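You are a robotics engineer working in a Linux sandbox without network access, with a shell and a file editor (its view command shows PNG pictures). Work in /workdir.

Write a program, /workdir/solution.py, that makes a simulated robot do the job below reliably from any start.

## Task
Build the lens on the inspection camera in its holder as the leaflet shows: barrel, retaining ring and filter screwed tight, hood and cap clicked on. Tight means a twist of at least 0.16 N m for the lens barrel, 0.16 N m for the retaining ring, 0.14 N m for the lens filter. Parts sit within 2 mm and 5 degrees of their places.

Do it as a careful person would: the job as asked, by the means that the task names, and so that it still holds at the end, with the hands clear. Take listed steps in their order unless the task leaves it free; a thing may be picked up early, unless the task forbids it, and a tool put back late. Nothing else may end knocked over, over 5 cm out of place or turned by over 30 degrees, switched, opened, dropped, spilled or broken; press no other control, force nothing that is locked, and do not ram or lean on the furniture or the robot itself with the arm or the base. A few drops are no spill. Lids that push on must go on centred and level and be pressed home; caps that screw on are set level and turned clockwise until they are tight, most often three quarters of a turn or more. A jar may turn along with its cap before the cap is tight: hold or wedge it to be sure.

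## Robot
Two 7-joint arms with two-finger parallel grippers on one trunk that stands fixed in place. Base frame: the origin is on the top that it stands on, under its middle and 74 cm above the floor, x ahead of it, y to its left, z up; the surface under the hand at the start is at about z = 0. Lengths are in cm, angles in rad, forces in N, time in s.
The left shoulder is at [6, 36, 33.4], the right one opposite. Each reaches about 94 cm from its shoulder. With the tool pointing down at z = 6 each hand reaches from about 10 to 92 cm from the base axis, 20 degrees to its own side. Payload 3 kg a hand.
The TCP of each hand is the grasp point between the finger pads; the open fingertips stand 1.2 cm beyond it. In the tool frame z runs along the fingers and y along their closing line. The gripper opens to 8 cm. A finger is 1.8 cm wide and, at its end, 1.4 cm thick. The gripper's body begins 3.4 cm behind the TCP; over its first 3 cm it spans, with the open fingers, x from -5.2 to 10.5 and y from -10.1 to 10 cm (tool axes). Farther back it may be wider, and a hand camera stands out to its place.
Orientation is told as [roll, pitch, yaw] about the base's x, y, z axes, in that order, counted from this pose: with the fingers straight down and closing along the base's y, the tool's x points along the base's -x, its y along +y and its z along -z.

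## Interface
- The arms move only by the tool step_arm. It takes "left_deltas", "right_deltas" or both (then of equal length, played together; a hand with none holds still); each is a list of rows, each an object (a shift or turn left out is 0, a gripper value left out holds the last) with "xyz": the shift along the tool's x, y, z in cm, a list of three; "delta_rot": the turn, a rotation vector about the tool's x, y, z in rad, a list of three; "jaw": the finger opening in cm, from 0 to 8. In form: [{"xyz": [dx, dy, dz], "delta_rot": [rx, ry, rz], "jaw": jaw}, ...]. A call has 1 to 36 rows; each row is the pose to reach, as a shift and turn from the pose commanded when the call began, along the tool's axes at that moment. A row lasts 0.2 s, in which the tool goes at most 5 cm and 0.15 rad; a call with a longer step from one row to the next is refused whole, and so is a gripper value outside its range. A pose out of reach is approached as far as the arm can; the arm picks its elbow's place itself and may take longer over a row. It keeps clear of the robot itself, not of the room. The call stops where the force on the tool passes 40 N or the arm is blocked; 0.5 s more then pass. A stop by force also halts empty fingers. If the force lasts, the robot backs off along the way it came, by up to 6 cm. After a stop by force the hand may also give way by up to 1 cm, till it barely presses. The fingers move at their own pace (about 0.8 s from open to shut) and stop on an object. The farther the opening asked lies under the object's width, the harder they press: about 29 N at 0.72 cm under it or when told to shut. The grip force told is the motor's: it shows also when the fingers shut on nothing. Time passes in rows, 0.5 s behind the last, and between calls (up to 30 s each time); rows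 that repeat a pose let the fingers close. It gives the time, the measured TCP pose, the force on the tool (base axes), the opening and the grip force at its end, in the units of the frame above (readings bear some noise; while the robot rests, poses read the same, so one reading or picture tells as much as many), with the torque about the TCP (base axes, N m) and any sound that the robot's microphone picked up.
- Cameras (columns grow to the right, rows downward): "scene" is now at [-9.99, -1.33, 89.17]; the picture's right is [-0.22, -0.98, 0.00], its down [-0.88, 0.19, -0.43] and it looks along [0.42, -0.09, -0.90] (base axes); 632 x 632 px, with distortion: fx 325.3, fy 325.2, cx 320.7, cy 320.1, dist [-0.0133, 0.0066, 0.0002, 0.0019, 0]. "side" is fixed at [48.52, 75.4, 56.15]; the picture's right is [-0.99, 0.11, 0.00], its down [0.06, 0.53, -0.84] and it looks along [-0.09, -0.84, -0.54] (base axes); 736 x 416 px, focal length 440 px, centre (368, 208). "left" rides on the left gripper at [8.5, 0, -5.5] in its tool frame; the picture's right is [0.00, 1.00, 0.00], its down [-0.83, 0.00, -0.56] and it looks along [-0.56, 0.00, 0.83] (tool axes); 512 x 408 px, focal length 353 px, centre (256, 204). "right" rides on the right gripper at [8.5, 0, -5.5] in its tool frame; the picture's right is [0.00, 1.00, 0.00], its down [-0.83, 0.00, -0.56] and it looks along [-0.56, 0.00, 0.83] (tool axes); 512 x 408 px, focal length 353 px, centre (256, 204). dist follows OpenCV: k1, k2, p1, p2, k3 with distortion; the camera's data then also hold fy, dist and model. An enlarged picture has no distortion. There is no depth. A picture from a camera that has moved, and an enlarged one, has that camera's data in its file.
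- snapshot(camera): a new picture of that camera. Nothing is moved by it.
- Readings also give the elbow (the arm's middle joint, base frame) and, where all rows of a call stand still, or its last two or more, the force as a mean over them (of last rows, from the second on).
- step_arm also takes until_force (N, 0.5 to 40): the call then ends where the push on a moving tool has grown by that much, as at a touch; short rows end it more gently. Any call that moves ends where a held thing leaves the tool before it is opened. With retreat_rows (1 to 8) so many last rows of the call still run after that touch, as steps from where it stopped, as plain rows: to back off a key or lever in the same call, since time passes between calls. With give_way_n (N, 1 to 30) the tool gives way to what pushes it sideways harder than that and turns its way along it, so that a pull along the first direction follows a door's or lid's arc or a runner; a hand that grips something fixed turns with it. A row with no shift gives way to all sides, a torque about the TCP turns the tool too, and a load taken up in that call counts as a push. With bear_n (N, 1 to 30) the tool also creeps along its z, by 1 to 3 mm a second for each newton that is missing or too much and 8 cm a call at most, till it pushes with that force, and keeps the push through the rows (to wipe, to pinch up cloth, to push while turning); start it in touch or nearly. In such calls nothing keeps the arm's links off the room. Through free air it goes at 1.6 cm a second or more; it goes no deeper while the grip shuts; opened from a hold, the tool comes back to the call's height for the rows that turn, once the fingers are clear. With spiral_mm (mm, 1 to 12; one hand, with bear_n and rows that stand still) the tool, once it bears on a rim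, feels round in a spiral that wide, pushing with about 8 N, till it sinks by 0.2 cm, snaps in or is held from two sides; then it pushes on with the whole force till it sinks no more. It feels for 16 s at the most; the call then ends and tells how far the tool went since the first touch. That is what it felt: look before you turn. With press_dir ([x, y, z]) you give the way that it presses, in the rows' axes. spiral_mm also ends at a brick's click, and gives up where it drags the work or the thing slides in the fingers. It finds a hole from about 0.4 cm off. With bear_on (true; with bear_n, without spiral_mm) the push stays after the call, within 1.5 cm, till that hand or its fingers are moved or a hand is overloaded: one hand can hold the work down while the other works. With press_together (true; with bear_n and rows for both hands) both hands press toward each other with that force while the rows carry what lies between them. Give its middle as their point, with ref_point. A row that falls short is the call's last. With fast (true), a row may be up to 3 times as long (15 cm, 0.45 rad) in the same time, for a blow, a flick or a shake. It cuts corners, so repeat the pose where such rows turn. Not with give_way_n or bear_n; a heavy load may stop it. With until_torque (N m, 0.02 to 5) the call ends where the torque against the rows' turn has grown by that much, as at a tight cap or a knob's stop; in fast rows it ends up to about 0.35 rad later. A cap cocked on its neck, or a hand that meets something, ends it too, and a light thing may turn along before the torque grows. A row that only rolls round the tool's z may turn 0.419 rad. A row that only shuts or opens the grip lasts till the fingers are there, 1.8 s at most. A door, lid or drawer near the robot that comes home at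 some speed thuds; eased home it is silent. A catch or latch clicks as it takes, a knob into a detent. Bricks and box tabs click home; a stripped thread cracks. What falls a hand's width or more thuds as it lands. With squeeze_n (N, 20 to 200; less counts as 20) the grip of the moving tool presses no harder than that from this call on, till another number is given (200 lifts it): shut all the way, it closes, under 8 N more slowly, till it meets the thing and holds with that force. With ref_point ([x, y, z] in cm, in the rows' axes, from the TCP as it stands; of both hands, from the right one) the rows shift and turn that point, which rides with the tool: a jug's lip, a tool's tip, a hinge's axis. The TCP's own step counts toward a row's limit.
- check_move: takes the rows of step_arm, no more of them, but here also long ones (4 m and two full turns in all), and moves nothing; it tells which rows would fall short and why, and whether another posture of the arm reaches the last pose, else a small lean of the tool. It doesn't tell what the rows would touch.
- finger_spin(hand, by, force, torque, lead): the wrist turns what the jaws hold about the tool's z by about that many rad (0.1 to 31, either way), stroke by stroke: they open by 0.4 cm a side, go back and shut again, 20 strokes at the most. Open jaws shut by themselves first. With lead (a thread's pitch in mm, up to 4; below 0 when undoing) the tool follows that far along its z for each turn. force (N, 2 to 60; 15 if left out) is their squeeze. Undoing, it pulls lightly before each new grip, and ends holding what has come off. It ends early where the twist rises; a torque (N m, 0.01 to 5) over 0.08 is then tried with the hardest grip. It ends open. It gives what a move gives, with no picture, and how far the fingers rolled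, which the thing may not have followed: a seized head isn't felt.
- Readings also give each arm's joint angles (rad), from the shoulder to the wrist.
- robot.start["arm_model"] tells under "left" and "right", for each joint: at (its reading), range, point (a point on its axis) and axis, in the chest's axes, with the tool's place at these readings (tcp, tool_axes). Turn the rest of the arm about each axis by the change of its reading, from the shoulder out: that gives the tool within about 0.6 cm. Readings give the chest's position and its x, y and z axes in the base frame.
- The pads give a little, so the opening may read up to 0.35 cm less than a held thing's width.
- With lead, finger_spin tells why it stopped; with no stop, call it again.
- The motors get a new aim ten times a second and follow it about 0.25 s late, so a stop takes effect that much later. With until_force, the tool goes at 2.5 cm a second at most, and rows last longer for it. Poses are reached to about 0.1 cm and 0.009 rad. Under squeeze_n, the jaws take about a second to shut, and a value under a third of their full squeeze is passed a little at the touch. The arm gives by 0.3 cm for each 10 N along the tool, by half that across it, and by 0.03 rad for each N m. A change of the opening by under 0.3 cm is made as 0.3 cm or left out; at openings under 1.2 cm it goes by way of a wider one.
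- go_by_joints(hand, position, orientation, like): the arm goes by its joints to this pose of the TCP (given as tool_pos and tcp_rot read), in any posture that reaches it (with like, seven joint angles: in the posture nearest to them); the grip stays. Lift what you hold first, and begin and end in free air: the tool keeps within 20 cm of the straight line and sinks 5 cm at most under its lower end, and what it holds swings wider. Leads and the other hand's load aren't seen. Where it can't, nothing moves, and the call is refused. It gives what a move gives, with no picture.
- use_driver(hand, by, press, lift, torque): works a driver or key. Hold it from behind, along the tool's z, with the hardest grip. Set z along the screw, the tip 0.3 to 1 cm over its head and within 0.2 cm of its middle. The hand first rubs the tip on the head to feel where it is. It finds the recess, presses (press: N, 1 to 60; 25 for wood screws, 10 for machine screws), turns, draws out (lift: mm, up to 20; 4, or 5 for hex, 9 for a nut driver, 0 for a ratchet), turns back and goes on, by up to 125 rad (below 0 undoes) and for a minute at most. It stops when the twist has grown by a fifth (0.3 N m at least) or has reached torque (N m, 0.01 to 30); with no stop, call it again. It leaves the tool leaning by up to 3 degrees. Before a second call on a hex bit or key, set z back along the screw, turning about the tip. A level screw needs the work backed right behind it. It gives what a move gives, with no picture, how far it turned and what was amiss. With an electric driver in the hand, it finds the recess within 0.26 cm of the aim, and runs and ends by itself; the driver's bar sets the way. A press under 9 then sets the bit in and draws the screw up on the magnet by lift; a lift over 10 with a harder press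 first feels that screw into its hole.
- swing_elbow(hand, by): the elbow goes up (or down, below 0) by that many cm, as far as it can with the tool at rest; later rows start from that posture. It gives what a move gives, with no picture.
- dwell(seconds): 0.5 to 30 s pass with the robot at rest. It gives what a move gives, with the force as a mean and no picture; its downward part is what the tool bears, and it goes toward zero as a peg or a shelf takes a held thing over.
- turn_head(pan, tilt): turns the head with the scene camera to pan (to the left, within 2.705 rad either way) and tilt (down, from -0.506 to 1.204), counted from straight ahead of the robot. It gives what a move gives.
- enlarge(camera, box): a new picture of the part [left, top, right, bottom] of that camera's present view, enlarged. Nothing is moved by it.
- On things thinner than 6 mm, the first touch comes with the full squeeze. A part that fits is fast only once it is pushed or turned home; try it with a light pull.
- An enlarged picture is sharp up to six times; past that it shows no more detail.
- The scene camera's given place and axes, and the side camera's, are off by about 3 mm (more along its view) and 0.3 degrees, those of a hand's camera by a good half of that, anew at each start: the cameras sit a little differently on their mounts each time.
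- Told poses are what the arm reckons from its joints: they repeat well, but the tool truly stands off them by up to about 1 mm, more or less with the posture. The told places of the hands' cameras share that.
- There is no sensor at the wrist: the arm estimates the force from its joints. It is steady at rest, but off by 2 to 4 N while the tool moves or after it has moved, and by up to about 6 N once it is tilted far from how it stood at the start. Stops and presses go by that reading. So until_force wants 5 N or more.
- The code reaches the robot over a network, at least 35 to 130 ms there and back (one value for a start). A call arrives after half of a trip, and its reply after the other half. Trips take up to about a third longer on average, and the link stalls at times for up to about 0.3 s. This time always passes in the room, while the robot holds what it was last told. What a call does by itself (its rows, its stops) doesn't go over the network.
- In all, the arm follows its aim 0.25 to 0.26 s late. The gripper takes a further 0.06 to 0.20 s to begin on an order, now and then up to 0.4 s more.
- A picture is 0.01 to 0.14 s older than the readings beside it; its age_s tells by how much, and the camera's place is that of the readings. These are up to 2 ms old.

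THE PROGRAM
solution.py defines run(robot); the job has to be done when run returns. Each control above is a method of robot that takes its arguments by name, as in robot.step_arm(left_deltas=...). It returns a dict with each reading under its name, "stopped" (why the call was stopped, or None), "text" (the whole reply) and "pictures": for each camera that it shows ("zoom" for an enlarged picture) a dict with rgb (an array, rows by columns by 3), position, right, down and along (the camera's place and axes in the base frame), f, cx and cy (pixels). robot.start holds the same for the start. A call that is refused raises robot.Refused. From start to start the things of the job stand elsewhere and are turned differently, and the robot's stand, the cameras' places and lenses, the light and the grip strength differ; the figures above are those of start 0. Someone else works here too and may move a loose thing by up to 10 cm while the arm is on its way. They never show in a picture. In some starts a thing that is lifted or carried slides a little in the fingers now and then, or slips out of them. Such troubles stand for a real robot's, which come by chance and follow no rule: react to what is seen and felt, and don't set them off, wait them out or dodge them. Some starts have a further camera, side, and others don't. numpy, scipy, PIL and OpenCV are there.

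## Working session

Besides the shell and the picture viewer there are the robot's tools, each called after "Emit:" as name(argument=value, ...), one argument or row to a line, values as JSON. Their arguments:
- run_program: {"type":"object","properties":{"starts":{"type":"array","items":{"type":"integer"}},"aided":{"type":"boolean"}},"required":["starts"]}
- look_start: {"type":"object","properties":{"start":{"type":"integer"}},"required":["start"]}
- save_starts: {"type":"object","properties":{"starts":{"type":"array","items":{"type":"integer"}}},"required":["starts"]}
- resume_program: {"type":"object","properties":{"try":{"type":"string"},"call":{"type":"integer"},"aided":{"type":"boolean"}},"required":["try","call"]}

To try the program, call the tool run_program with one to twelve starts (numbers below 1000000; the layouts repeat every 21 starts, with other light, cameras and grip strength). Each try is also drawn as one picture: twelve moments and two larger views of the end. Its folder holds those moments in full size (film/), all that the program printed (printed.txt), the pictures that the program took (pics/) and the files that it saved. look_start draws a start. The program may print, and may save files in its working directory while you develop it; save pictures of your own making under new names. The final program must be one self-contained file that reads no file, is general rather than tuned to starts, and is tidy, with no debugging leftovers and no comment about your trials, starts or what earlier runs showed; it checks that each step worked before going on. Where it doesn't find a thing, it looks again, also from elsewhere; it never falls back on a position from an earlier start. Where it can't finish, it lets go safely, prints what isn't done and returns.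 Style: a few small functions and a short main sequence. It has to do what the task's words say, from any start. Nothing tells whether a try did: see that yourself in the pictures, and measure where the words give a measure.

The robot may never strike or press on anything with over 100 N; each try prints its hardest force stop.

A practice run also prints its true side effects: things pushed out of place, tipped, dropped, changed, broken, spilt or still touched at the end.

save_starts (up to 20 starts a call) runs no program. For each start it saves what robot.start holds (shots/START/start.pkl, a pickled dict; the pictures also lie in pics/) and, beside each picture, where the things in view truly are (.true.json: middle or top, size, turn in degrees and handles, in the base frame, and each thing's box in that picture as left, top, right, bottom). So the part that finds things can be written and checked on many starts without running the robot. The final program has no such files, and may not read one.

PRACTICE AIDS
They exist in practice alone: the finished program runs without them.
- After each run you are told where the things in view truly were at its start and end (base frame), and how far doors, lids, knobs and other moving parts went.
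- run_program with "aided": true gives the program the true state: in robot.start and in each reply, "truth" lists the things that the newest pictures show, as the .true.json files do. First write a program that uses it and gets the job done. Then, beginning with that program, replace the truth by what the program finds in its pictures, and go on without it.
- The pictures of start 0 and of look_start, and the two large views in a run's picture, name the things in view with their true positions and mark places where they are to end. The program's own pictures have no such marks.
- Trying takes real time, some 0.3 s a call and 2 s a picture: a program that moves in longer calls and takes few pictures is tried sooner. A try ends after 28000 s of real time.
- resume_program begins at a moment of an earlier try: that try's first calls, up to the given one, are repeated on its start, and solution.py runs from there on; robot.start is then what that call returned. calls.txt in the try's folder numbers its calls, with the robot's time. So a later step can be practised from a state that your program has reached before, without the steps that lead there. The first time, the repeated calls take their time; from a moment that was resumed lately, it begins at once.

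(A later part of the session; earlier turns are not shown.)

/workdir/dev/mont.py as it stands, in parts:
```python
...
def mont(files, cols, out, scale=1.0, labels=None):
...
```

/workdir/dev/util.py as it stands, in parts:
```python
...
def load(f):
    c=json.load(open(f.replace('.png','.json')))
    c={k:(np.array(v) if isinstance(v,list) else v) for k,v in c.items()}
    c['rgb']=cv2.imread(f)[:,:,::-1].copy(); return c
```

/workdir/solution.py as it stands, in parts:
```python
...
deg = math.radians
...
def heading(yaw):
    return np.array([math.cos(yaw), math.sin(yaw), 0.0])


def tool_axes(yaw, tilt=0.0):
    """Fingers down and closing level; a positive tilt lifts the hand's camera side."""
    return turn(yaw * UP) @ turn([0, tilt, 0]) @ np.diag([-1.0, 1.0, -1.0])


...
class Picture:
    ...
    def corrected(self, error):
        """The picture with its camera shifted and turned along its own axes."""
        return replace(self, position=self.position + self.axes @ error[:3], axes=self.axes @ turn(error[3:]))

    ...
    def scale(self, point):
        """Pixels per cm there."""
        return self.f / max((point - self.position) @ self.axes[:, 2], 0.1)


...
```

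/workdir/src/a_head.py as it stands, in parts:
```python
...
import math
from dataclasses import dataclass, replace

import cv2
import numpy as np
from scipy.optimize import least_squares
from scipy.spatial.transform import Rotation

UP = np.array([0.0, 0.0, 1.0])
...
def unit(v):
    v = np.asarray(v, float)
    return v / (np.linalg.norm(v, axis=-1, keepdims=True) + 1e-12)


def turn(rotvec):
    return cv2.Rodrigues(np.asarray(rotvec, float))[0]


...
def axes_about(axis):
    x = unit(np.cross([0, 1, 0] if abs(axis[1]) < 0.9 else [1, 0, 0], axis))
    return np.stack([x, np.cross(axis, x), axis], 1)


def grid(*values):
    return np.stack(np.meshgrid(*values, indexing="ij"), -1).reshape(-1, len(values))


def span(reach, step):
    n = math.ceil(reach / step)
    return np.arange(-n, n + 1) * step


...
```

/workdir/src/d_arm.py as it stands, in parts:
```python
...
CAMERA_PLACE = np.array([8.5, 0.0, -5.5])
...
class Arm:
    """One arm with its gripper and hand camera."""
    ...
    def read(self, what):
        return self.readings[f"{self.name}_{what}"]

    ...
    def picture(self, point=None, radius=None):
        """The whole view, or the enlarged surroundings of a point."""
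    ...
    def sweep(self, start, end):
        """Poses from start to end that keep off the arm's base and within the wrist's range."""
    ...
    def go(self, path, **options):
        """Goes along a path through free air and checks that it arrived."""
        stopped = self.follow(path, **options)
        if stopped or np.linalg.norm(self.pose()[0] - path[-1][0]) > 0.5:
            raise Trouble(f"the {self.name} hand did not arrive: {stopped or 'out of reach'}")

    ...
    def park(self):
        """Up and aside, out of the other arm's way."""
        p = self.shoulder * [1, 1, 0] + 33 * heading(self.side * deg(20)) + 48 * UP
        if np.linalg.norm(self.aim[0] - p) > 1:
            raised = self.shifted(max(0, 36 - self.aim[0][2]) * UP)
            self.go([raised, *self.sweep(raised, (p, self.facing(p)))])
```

```bash
cd /workdir && ls runs/010_start1/film runs/010_start1 && cat runs/010_start1/calls.txt | cut -c1-300; python3 - <<'E'
import pickle,numpy as np
for s in range(21):
    d=pickle.load(open(f'shots/{s}/start.pkl','rb'))
    print(s,d['left_tool_pos'],d['right_tool_pos'],np.round(d['right_joint angles'],2), np.round(d['right_tcp_rot'],2), list(d['pictures']), np.round(d['pictures']['scene']['position']))
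E
```

```text
runs/010_start1:
calls.txt
film
film.png
pics
printed.txt
solution.py

runs/010_start1/film:
00_0s.png
01_0s.png
02_0s.png
03_6s.png
04_6s.png
05_6s.png
06_6s.png
07_6s.png
08_6s.png
09_6s.png
10_6s.png
11_6s.png
1 2.8 s step_arm
2 6.5 s step_arm
0 [64.74, 17.69, 29.66] [43.73, -37.43, 31.41] [-0.06 -0.51  0.02  2.62  0.01  1.02 -0.04] [-0.  0.  0.] ['scene', 'right', 'left', 'side'] [-10.  -1.  89.]
1 [54.06, 39.93, 26.15] [69.52, -36.05, 26.03] [ 0.    0.33 -0.    1.82  0.    1.    0.  ] [ 0.  0. -0.] ['scene', 'right', 'left', 'side'] [32. 76. 87.]
2 [47.5, 47.48, 28.76] [48.52, -0.21, 31.37] [ 0.61  0.04  0.09  2.06 -0.    1.03  0.7 ] [-0.  0.  0.] ['scene', 'right', 'left', 'side'] [23. 76. 84.]
3 [45.91, 32.01, 30.73] [52.69, -13.05, 34.65] [ 0.36 -0.09  0.1   2.14  0.01  1.09  0.45] [0. 0. 0.] ['scene', 'right', 'left', 'side'] [-10.   0.  89.]
4 [48.77, 27.51, 28.78] [45.52, -16.65, 25.95] [ 0.33 -0.22  0.13  2.52  0.04  0.84  0.42] [0. 0. 0.] ['scene', 'right', 'left', 'side'] [12. 82. 67.]
5 [56.05, 36.21, 35.75] [47.66, -8.92, 25.98] [ 0.49 -0.06  0.09  2.34  0.01  0.86  0.57] [0. 0. 0.] ['scene', 'right', 'left', 'side'] [34. 91. 69.]
6 [40.75, 44.56, 36.37] [62.99, -8.16, 26.44] [ 0.37  0.32  0.09  1.82 -0.04  1.    0.48] [0. 0. 0.] ['scene', 'right', 'left', 'side'] [12. 79. 79.]
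7 [49.46, 26.13, 27.4] [50.66, -23.84, 26.75] [ 0.17 -0.17  0.1   2.44  0.02  0.87  0.25] [0. 0. 0.] ['scene', 'right', 'left', 'side'] [30. 75. 81.]
8 [53.73, 9.57, 33.38] [41.28, -30.51, 26.77] [ 0.07 -0.51  0.09  2.76  0.05  0.9   0.11] [0. 0. 0.] ['scene', 'right', 'left', 'side'] [ 61.  60. 124.]
9 [47.33, 29.92, 27.72] [67.53, -17.9, 36.5] [ 0.23  0.27  0.06  1.63 -0.02  1.24  0.3 ] [0. 0. 0.] ['scene', 'right', 'left', 'side'] [ 43.  82. 122.]
10 [60.75, 27.56, 32.42] [53.45, -22.93, 31.47] [ 0.17 -0.15  0.09  2.28  0.02  1.    0.26] [ 0. -0.  0.] ['scene', 'right', 'left', 'side'] [13. 78. 70.]
11 [48.59, 37.38, 31.54] [57.53, -14.5, 31.45] [ 0.31  0.05  0.08  2.06 -0.    1.04  0.4 ] [0. 0. 0.] ['scene', 'right', 'left', 'side'] [ 2. 72. 70.]
12 [44.64, 52.2, 32.32] [54.89, -1.12, 35.3] [ 0.54  0.14  0.09  1.83 -0.01  1.17  0.63] [0. 0. 0.] ['scene', 'right', 'left', 'side'] [ 59. 108. 152.]
13 [42.03, 52.59, 36.04] [56.66, 8.87, 32.82] [ 0.66  0.4   0.08  1.52 -0.03  1.22  0.74] [0. 0. 0.] ['scene', 'right', 'left', 'side'] [22. 92. 68.]
14 [53.09, 17.05, 33.02] [53.04, -26.29, 29.94] [ 0.11 -0.16  0.09  2.34  0.02  0.96  0.19] [0. 0. 0.] ['scene', 'right', 'left', 'side'] [40. 75. 82.]
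15 [63.71, 23.72, 33.11] [56.44, -35.75, 30.81] [ 0.   -0.1   0.    2.25  0.    0.99  0.  ] [0. 0. 0.] ['scene', 'right', 'left', 'side'] [38. 71. 73.]
16 [53.17, 17.56, 26.92] [47.66, -28.26, 35.22] [ 0.09 -0.39  0.08  2.43  0.04  1.11  0.15] [0. 0. 0.] ['scene', 'right', 'left', 'side'] [30. 81. 91.]
17 [58.45, 35.23, 29.39] [47.88, -18.65, 36.12] [ 0.21 -0.31  0.17  2.33  0.06  1.12  0.35] [0. 0. 0.] ['scene', 'right', 'left', 'side'] [44. 70. 80.]
18 [56.31, 22.61, 32.31] [58.23, -23.62, 28.22] [ 0.15  0.02  0.09  2.18 -0.    0.94  0.24] [0. 0. 0.] ['scene', 'right', 'left', 'side'] [ 41. 102. 109.]
19 [45.08, 28.45, 32.02] [53.95, -14.87, 30.47] [ 0.33 -0.04  0.09  2.19  0.    0.99  0.41] [0. 0. 0.] ['scene', 'right', 'left', 'side'] [ 61.  46. 102.]
20 [55.77, 26.99, 26.96] [53.98, -14.81, 28.14] [ 0.34 -0.01  0.08  2.22  0.    0.93  0.42] [0. 0. 0.] ['scene', 'right', 'left', 'side'] [-10.  -1.  89.]
```

View /workdir/runs/010_start1/film.png

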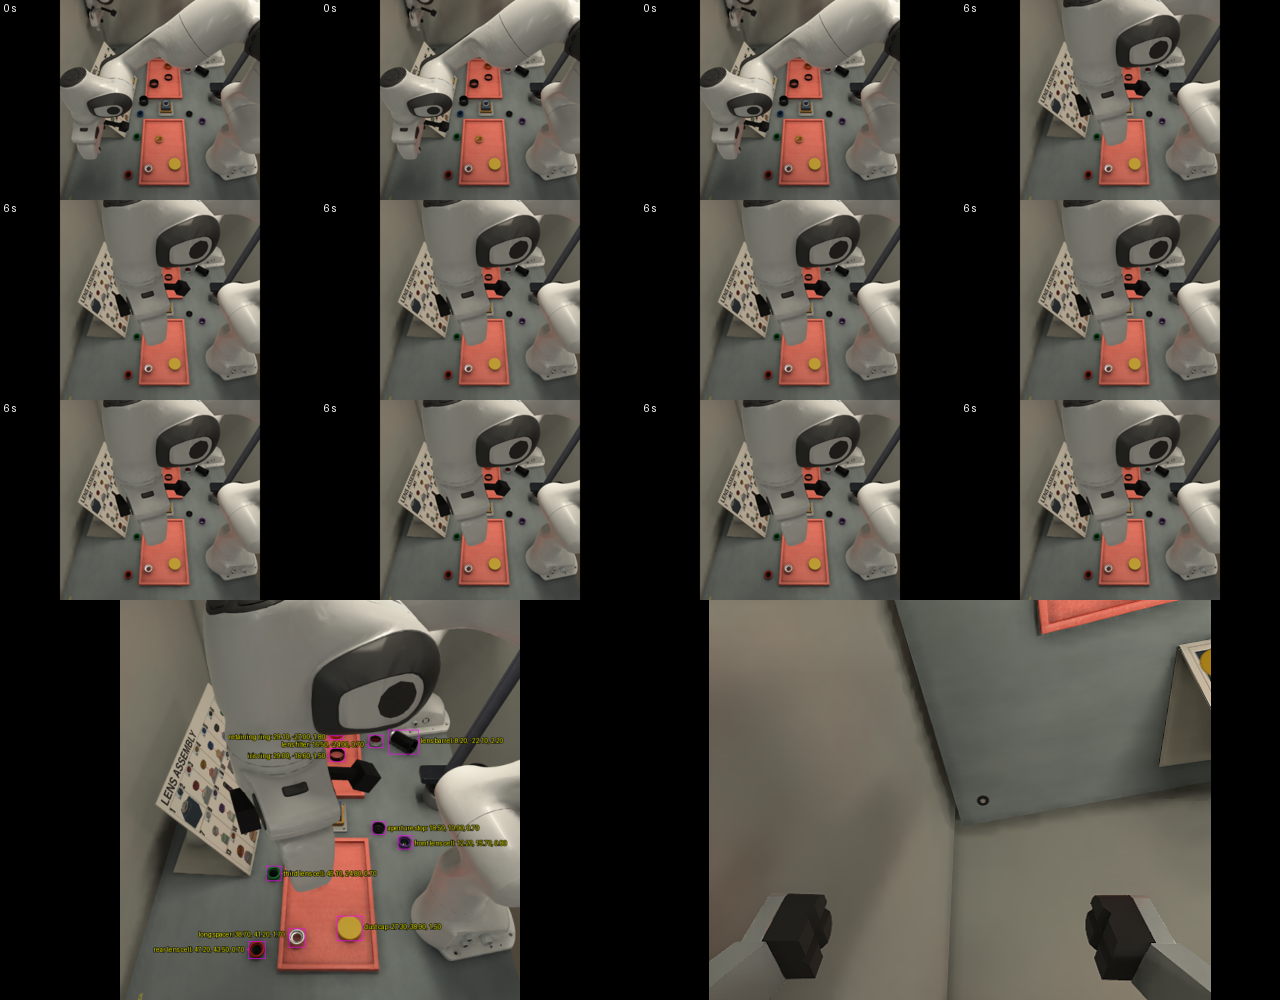

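```bash
cd /workdir && cat > dev/orth0.py <<'E'
import sys,pickle,numpy as np,cv2
sys.path.insert(0,'dev'); from mont import mont
ims=[]
for s in range(21):
    d=pickle.load(open(f'shots/{s}/start.pkl','rb'))
    c=d['pictures']['scene']
    X,Y=np.meshgrid(np.arange(90,-25,-.5),np.arange(95,-95,-.5),indexing='ij')
    P=np.stack([X,Y,0*X],-1)-c['position']; z=P@c['along']
    u=c['cx']+c['f']*(P@c['right'])/z; v=c['cy']+c['f']*(P@c['down'])/z
    im=cv2.remap(c['rgb'][:,:,::-1].copy(),u.astype('f4'),v.astype('f4'),1)
    im=(255*(im/255)**.7).astype('u1')
    for y in(-70,-60,-50,50,60,70): im[::6,int((95-y)*2)]=(0,255,255)
    for x in(60,70,80): im[int((90-x)*2),::6]=(0,255,255)
    ims.append(im)
mont(ims,4,'out/l.png',1.1,list(range(21)))
E
python3 dev/orth0.py
```

```text
(no output)
```

View /workdir/out/l.png

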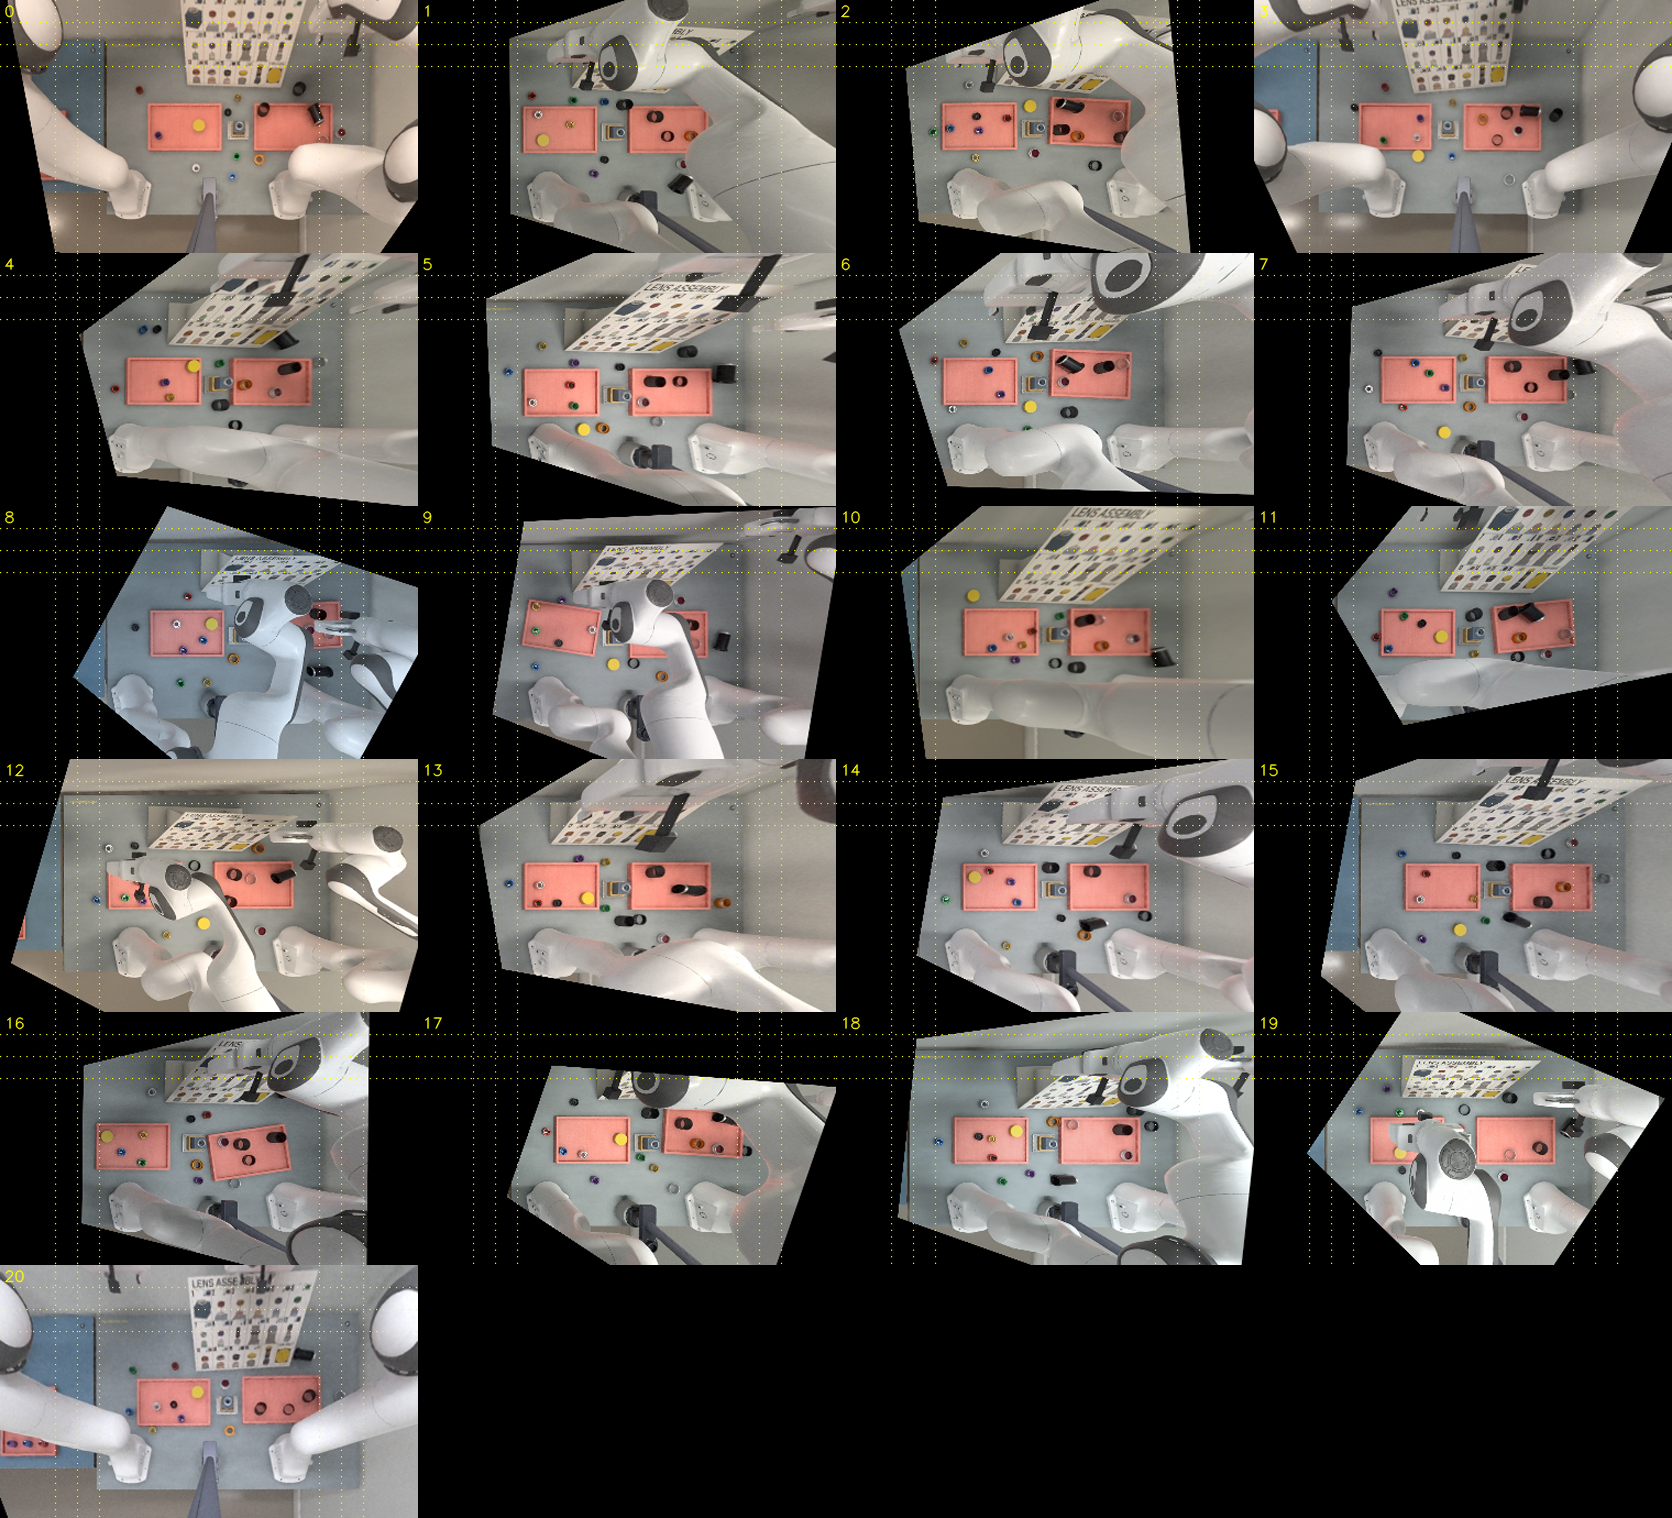

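```bash
cd /workdir && python3 - <<'E'
s=open('src/a_head.py').read()
s=s.replace("from dataclasses import dataclass, replace\n","from dataclasses import dataclass, replace\nfrom functools import cached_property\n")
s=s.replace("from scipy.optimize import least_squares\n","from scipy.ndimage import maximum_filter\nfrom scipy.optimize import least_squares, linear_sum_assignment\n")
open('src/a_head.py','w').write(s)
E
cat > src/b_parts.py <<'E'


# ---------------------------------------------------------------- the parts

@dataclass(eq=False)
class Part:
    name: str
    profile: list                   # the cross-section's corners (radius, height), anticlockwise
    colour: tuple
    seat: float = 0.0               # height of its foot once built in
    grip: float = 0.6               # height of the fingertips over its foot
    joint: str = "set"              # or "screw" or "click"
    patch: tuple = None             # radius, height and colour of a second colour on it
    foot: np.ndarray = None
    axis: np.ndarray = None

    def __post_init__(self):
        self.profile = np.array(self.profile, float)
        self.radius, self.height = self.profile.max(0)

    @property
    def middle(self):
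        return self.foot + self.axis * self.height / 2

    def at(self, foot, axis=UP):
        return replace(self, foot=foot, axis=axis)

    def resting(self, place, axis=UP):
        """The part with its middle over this place, standing or lying on it."""
        lift = self.height / 2 if abs(axis[2]) > 0.7 else self.radius + abs(axis[2]) * -self.height / 2.5
        return self.at(place + lift * UP - axis * self.height / 2, axis)


def cell(height, bore):
    return [(bore, 0), (1.1, 0), (1.2, 0.1), (1.2, 0.4), (1.65, 0.4), (1.7, 0.45), (1.7, height - 0.05),
            (1.65, height), (1.33, height), (1.24, height - 0.09), (1.24, height - 0.45), (bore, height - 0.45)]


def ring(height, *band):
    return [(2.1, 0), (2.35, 0), *band, (2.35, height - 0.04), (2.31, height), (2.14, height), (2.1, height - 0.04)]


BLACK, SILVER = (30, 30, 32), (190, 190, 192)
MOUNT = Part("camera's mount", [(0, 4.6), (1.75, 4.6), (1.75, 5.14), (1.69, 5.2), (1.32, 5.2), (1.24, 5.12),
                                (1.24, 4.7), (0, 4.7)], SILVER, patch=(2.15, 4.6, (70, 85, 110)))
PARTS = [
    Part("rear lens cell", cell(1.4, 1.08), (150, 30, 25), 4.8),
    Part("short spacer", cell(1.2, 0.95), (200, 160, 50), 5.8),
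    Part("second lens cell", cell(1.6, 1.08), (50, 110, 200), 6.6),
    Part("aperture stop", cell(1.3, 0.38), BLACK, 7.8),
    Part("third lens cell", cell(1.4, 1.08), (30, 120, 60), 8.7),
    Part("long spacer", cell(1.8, 0.95), SILVER, 9.7),
    Part("front lens cell", cell(1.6, 1.08), (140, 70, 200), 11.1),
    Part("lens barrel", [(1.8, 0), (2.4, 0), (2.4, 0.85), (2.04, 0.85), (2.04, 8.2), (1.8, 8.2)],
         BLACK, 4.6, 6.0, "screw", (2.04, 7.85, SILVER)),
    Part("iris ring", ring(1.4, (2.4, 0.08), (2.4, 0.58), (2.35, 0.6)), BLACK, 5.45, 0.7),
    Part("scale ring", ring(1.2), SILVER, 6.85, 0.5),
    Part("focus ring", ring(3.6, (2.41, 0.3), (2.41, 3.3), (2.35, 3.32)), BLACK, 8.05, 1.8),
    Part("retaining ring", [(2.1, 0), (2.35, 0), (2.39, 0.7), (2.39, 1.35), (2.33, 1.45), (2.04, 1.45), (2.04, 2),
                            (1.75, 2), (1.75, 1.2), (1.36, 1.2), (1.36, 0.7), (2.1, 0.7)],
         (200, 110, 30), 12.1, 0.5, "screw"),
    Part("lens filter", [(2.1, 0), (2.38, 0), (2.38, 0.86), (2.33, 0.9), (2.03, 0.9), (2.03, 1.4), (1.8, 1.4),
                         (1.8, 0.6), (2.1, 0.6)], SILVER, 13.55, 0.25, "screw", (0.6, 1.0, (50, 10, 25))),
    Part("lens hood", [(2.09, 0), (2.4, 0), (2.4, 0.7), (2.7, 1.3), (2.7, 2.6), (2.52, 2.6), (2.52, 1.3), (2.09, 0.7)],
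         BLACK, 14.45, 1.4, "click"),
    Part("dust cap", [(0, 0), (2.47, 0), (2.47, 0.65), (2.67, 0.65), (2.67, 1.3), (0, 1.3)],
         (235, 195, 60), 16.4, 0.75, "click"),
]
E
cat > src/c_vision.py <<'E'


# ---------------------------------------------------------------- pictures

def sample(image, pixels):
    """The image's values at these pixels."""
    flat = pixels.reshape(-1, 2).astype(np.float32) - 0.5
    padded = np.pad(flat, ((0, -len(flat) % 512), (0, 0))).reshape(-1, 512, 2)
    values = cv2.remap(image, padded, None, cv2.INTER_LINEAR, borderMode=cv2.BORDER_REPLICATE)
    return values.reshape(-1, image.shape[2])[:len(flat)].reshape(*pixels.shape[:-1], -1)


def edge_field(image, blur, faint):
    """Per pixel: the edge's direction as a vector of twice its angle, and its strength, from 0 to 1."""
    gx, gy = (cv2.Sobel(image, -1, *d, scale=1 / 8) for d in ((1, 0), (0, 1)))
    field = np.stack([gx * gx - gy * gy, 2 * gx * gy, gx * gx + gy * gy], -1).sum(2)
    field = cv2.GaussianBlur(field, (0, 0), blur)
    return field / (field[..., 2:] + faint ** 2)


@dataclass
class Picture:
    position: np.ndarray
    axes: np.ndarray                # columns: right, down, along
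    f: float
    centre: tuple
    rgb: np.ndarray = None

    @cached_property
    def tones(self):
        return cv2.GaussianBlur(np.log(self.rgb.astype(np.float32) + 25), (0, 0), 0.7)

    @cached_property
    def edges(self):
        return edge_field(self.tones, 0.5, 0.06)

    def corrected(self, error):
        """The picture with its camera shifted and turned along its own axes."""
        return replace(self, position=self.position + self.axes @ error[:3], axes=self.axes @ turn(error[3:]))

    def reduced(self, by):
        rgb = cv2.resize(self.rgb, None, fx=by, fy=by, interpolation=cv2.INTER_AREA)
        return replace(self, f=self.f * by, centre=np.multiply(self.centre, by), rgb=rgb)

    def project(self, points):
        local = (points - self.position) @ self.axes
        return self.f * local[..., :2] / np.maximum(local[..., 2:], 0.1) + self.centre

    def scale(self, point):
        """Pixels per cm there."""
        return self.f / max((point - self.position) @ self.axes[:, 2], 0.1)

    def shows(self, points):
        """Which points lie in the picture and not behind the open fingers."""
        pixels = self.project(points)
        across, down = np.moveaxis((pixels - self.centre) / self.f, -1, 0)
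        inside = (pixels > 2).all(-1) & (pixels < np.array(self.rgb.shape[1::-1]) - 2).all(-1)
        return inside & ((down < 0.27) | (abs(across) < 0.37))

    def colours(self, points):
        """The tones at these points; not a number where they are not seen."""
        return np.where(self.shows(points)[..., None], sample(self.tones, self.project(points)), np.nan)

    def normals(self, points, tangents):
        along = unit(self.project(points + 0.01 * tangents) - self.project(points))
        return along[:, ::-1] * [1, -1]

    def support(self, points, tangents, shifts):
        """How well a line's points lie on edges of their direction, for each shift of the line."""
        nx, ny = self.normals(points, tangents).T
        field = sample(self.edges, self.project(points + shifts[:, None]))
        return (field[..., 0] * (nx * nx - ny * ny) + field[..., 1] * 2 * nx * ny).mean(1)

    def nearest_edges(self, points, tangents, reach):
        """For each point of a line: the edge's pixel beside it, the normal there and a weight."""
        pixels, normals = self.project(points), self.normals(points, tangents)
        steps = span(reach + 1, 0.5)
        rays = pixels[:, None] + steps[:, None] * normals[:, None]
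        tones = np.mean([sample(self.tones, rays + k * normals[:, None, ::-1] * [1, -1]) for k in range(-2, 3)], 0)
        rise = np.linalg.norm(tones[:, 2:] - tones[:, :-2], axis=2)
        before, here, after, steps = rise[:, :-2], rise[:, 1:-1], rise[:, 2:], steps[2:-2]
        peaks = (here > before) & (here >= after)
        best = np.arange(len(points)), np.argmax(peaks * np.sqrt(here) * np.exp(-(steps / reach) ** 2), 1)
        fine = (before - after) / np.minimum(before - 2 * here + after, -1e-9)
        offsets = steps[best[1]] + 0.25 * np.clip(fine[best], -1, 1)
        return pixels + offsets[:, None] * normals, normals, peaks[best] * np.minimum(here[best] / 0.06, 1)


# ---------------------------------------------------------------- seeing a part

def facets(part):
    """The cross-section's sides and their outward normals."""
    sides = np.roll(part.profile, -1, 0) - part.profile
    return sides, unit(sides[:, ::-1] * [1, -1])


def revolve(part, sections, angles):
    """Points (radius, height) of the cross-section turned about the part's axis, from its foot."""
    local = np.stack([sections[:, 0] * np.cos(angles), sections[:, 0] * np.sin(angles), sections[:, 1]], 1)
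    return local @ axes_about(part.axis).T


def unhidden(part, offsets, eye):
    """Which points, counted from its foot, the part itself does not hide."""
    body = np.zeros((900, 300), np.uint8)
    cv2.fillPoly(body, [np.round(part.profile * 100).astype(np.int32) + [0, 5]], 1)
    body = cv2.erode(body, np.ones((3, 3)))
    rays = offsets[:, None] + unit(eye - part.foot - offsets)[:, None] * np.linspace(0.2, 3, 50)[:, None] ** 2
    x, y, z = np.moveaxis(rays @ axes_about(part.axis) * 100, -1, 0)
    return ~body[np.clip(z + 5.5, 0, 899).astype(int), np.minimum(np.hypot(x, y) + 0.5, 299).astype(int)].any(1)


def outline(part, eye, n=48):
    """Points and tangents of the part's contours as seen from there."""
    sides, normals = facets(part)
    x, y, z = (eye - part.foot) @ axes_about(part.axis)
    angles = np.linspace(0, math.tau, n, endpoint=False)
    lines = []
    for (r, h), side, before, normal in zip(part.profile, sides, np.roll(normals, 1, 0), normals):
        sight = np.stack([x * np.cos(angles) + y * np.sin(angles) - r, np.full(n, z - h)], 1)
        if r > 0 and before[0] * normal[1] > before[1] * normal[0]:
            lines += [(r, h, a, 1, 0, a + math.pi / 2) for a in angles[(sight @ before) * (sight @ normal) < 0]]
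        grazing = (normal[0] * r + normal[1] * (h - z)) / (normal[0] * math.hypot(x, y) + 1e-9)
        if normal[0] > 0.5 and abs(grazing) < 1:
            count = int(np.linalg.norm(side) * n / 12)
            for k, way in itertools.product(range(count), (1, -1)):
                a = math.atan2(y, x) + way * math.acos(grazing)
                lines.append((*((r, h) + side * (k + 0.5) / count), a, *unit(side), a))
    lines = np.array(lines)
    offsets, tangents = revolve(part, lines[:, :2], lines[:, 2]), revolve(part, lines[:, 3:5], lines[:, 5])
    seen = unhidden(part, offsets, eye)
    return part.foot + offsets[seen], tangents[seen]
E
cat > dev/data.py <<'E'
import sys,pickle,glob,os,time
sys.path.insert(0,'/workdir/dev'); from mont import mont
import numpy as np
np.set_printoptions(precision=2,suppress=True,linewidth=170)
def src(*names):
    import types
    m=types.ModuleType('S'); sys.modules['S']=m
    code=''.join(open(f).read() for f in sorted(glob.glob('/workdir/src/*.py')) if not names or os.path.basename(f)[0] in names)
    open('/tmp/S.py','w').write(code); exec(compile(code,'/tmp/S.py','exec'),m.__dict__); return m
def surveys(S,pat='*'):
    for f in sorted(glob.glob(f'/workdir/runs/{pat}/D.pkl')):
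        D=pickle.load(open(f,'rb'))
        if len(D)!=4: continue
        yield f.split('/')[-2],D[0],[S.Picture(*[w[k] for k in('position','axes','f','centre','rgb')]) for _,w in D[1]]
def dots(pic,P,im=None,col=(0,255,0),k=1):
    import cv2
    if im is None: im=cv2.resize((255*(pic.rgb[:,:,::-1]/255.)**.7).astype('u1'),None,fx=k,fy=k,interpolation=cv2.INTER_CUBIC)
    for u,v in pic.project(np.array(P))*k:
        if 0<=u<im.shape[1] and 0<=v<im.shape[0]: im[int(v),max(0,int(u)-1):int(u)+1]=col
    return im
E
cat > dev/t1.py <<'E'
from data import *
import cv2, warnings; warnings.simplefilter('ignore')
S=src(*'abc'); ims=[];labs=[]
xs,ys=np.arange(-2,76,.2),np.arange(-75,75,.2)
for name,T,W in list(surveys(S))[:4]:
    G=S.grid(xs,ys,[1.5]).reshape(len(xs),len(ys),3)
    tops=[p.colours(G) for p in W]
    C=[]
    for t in tops:
        f=S.edge_field(np.nan_to_num(t).astype('f4'),.7,.2)
        ok=cv2.erode(np.isfinite(t[...,0]).astype('u1'),np.ones((9,9)))>0
        f=cv2.GaussianBlur(f*ok[...,None],(0,0),8)
        c=f[...,2]-np.hypot(f[...,0],f[...,1]); c[cv2.erode(ok.astype('u1'),np.ones((15,15)))==0]=np.nan; C.append(c)
    c=np.nan_to_num(np.nanmean(C,0))
    im=np.nan_to_num(np.exp(np.nanmedian(tops,0))-25).astype('u1')[:,:,::-1].copy()
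    for i,j in np.argwhere((c==S.maximum_filter(c,13))&(c>.02)):
        cv2.putText(im,'%d'%(c[i,j]*100),(int(j)+8,int(i)-8),0,.4,(0,255,255)); cv2.circle(im,(int(j),int(i)),2,(0,255,255),-1)
    ims.append(im);labs.append(name)
mont(ims,2,'out/l.png',1.1,labs)
E
cd dev && cd .. && time PYTHONPATH=dev python3 dev/t1.py
```

```text
Traceback (most recent call last):
  File "/workdir/dev/t1.py", line 1, in <module>
    from data import *
  File "/workdir/dev/data.py", line 2, in <module>
    sys.path.insert(0,'/workdir/dev'); from mont import mont
                                       ^^^^^^^^^^^^^^^^^^^^^
  File "/workdir/dev/mont.py", line 1, in <module>
    import sys, cv2, numpy as np
ModuleNotFoundError: No module named 'cv2'

real	0m0.031s
user	0m0.029s
sys	0m0.000s
```

View /workdir/out/l.png

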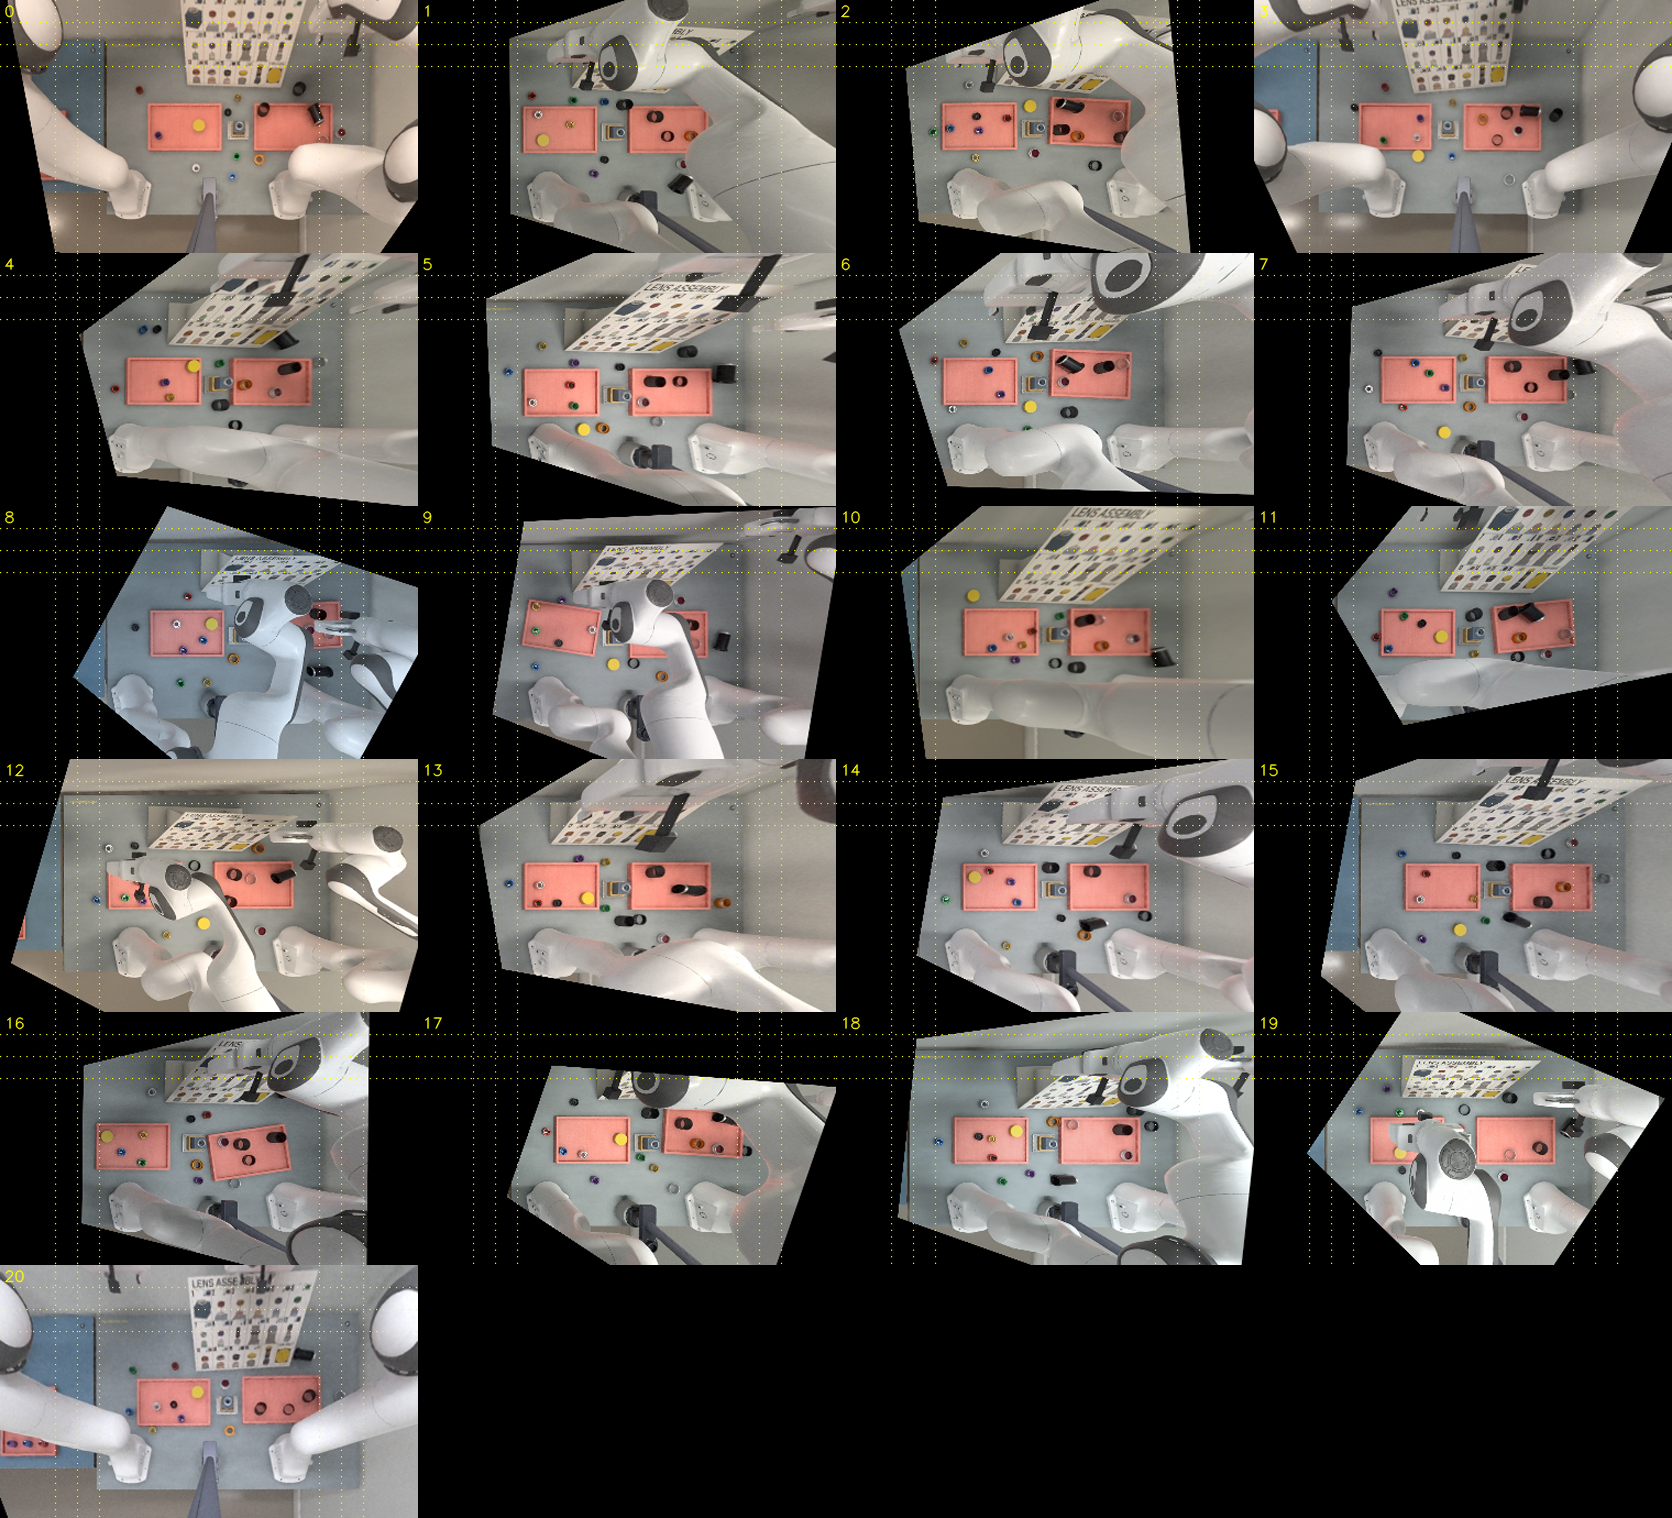

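```bash
cd /workdir && rm out/l.png; time python3 dev/t1.py; python3 - <<'E'
s=open('src/d_arm.py').read()
s=s.replace("p = self.shoulder * [1, 1, 0] + 33 * heading(self.side * deg(20)) + 48 * UP","p = self.shoulder * [1, 1, 0] + [33, -self.side * 2, 50]")
open('src/d_arm.py','w').write(s)
E
cat > dev/e2.py <<'E'


def run(robot):
    import pickle
    readings=dict(robot.start); arms=[Arm(robot,n,readings) for n in('left','right')]
    for a in arms: a.park()
    T={t['name']:t for t in robot.start['truth']}
    W=[]
    for a in arms:
        for x,y,yaw,t in((33,24,80,0),(27,34,0,0),(29,34,0,20),(29,34,0,42),(29,11,0,42),(29,11,0,20),(27,11,0,0)):
            R=tool_axes(a.side*deg(yaw),deg(t)); p=np.array([x,a.side*y,38.])-R@CAMERA_PLACE
            a.go(a.sweep(a.aim,(p,R)),jaw=8)
            W.append((a.name,{k:v for k,v in vars(a.picture()).items()}))
            for th in robot.snapshot(camera=a.name).get('truth',[]) if t==20 else []: T[th['name']+('' if th['name']!='kit tray' else str(th['centre'][1]>0))]=th
        a.park()
    pickle.dump((T,W,[],None),open('D.pkl','wb'))
E
cat src/*.py dev/e2.py > solution.py
```

```text
real	0m5.224s
user	0m4.740s
sys	0m0.659s
```

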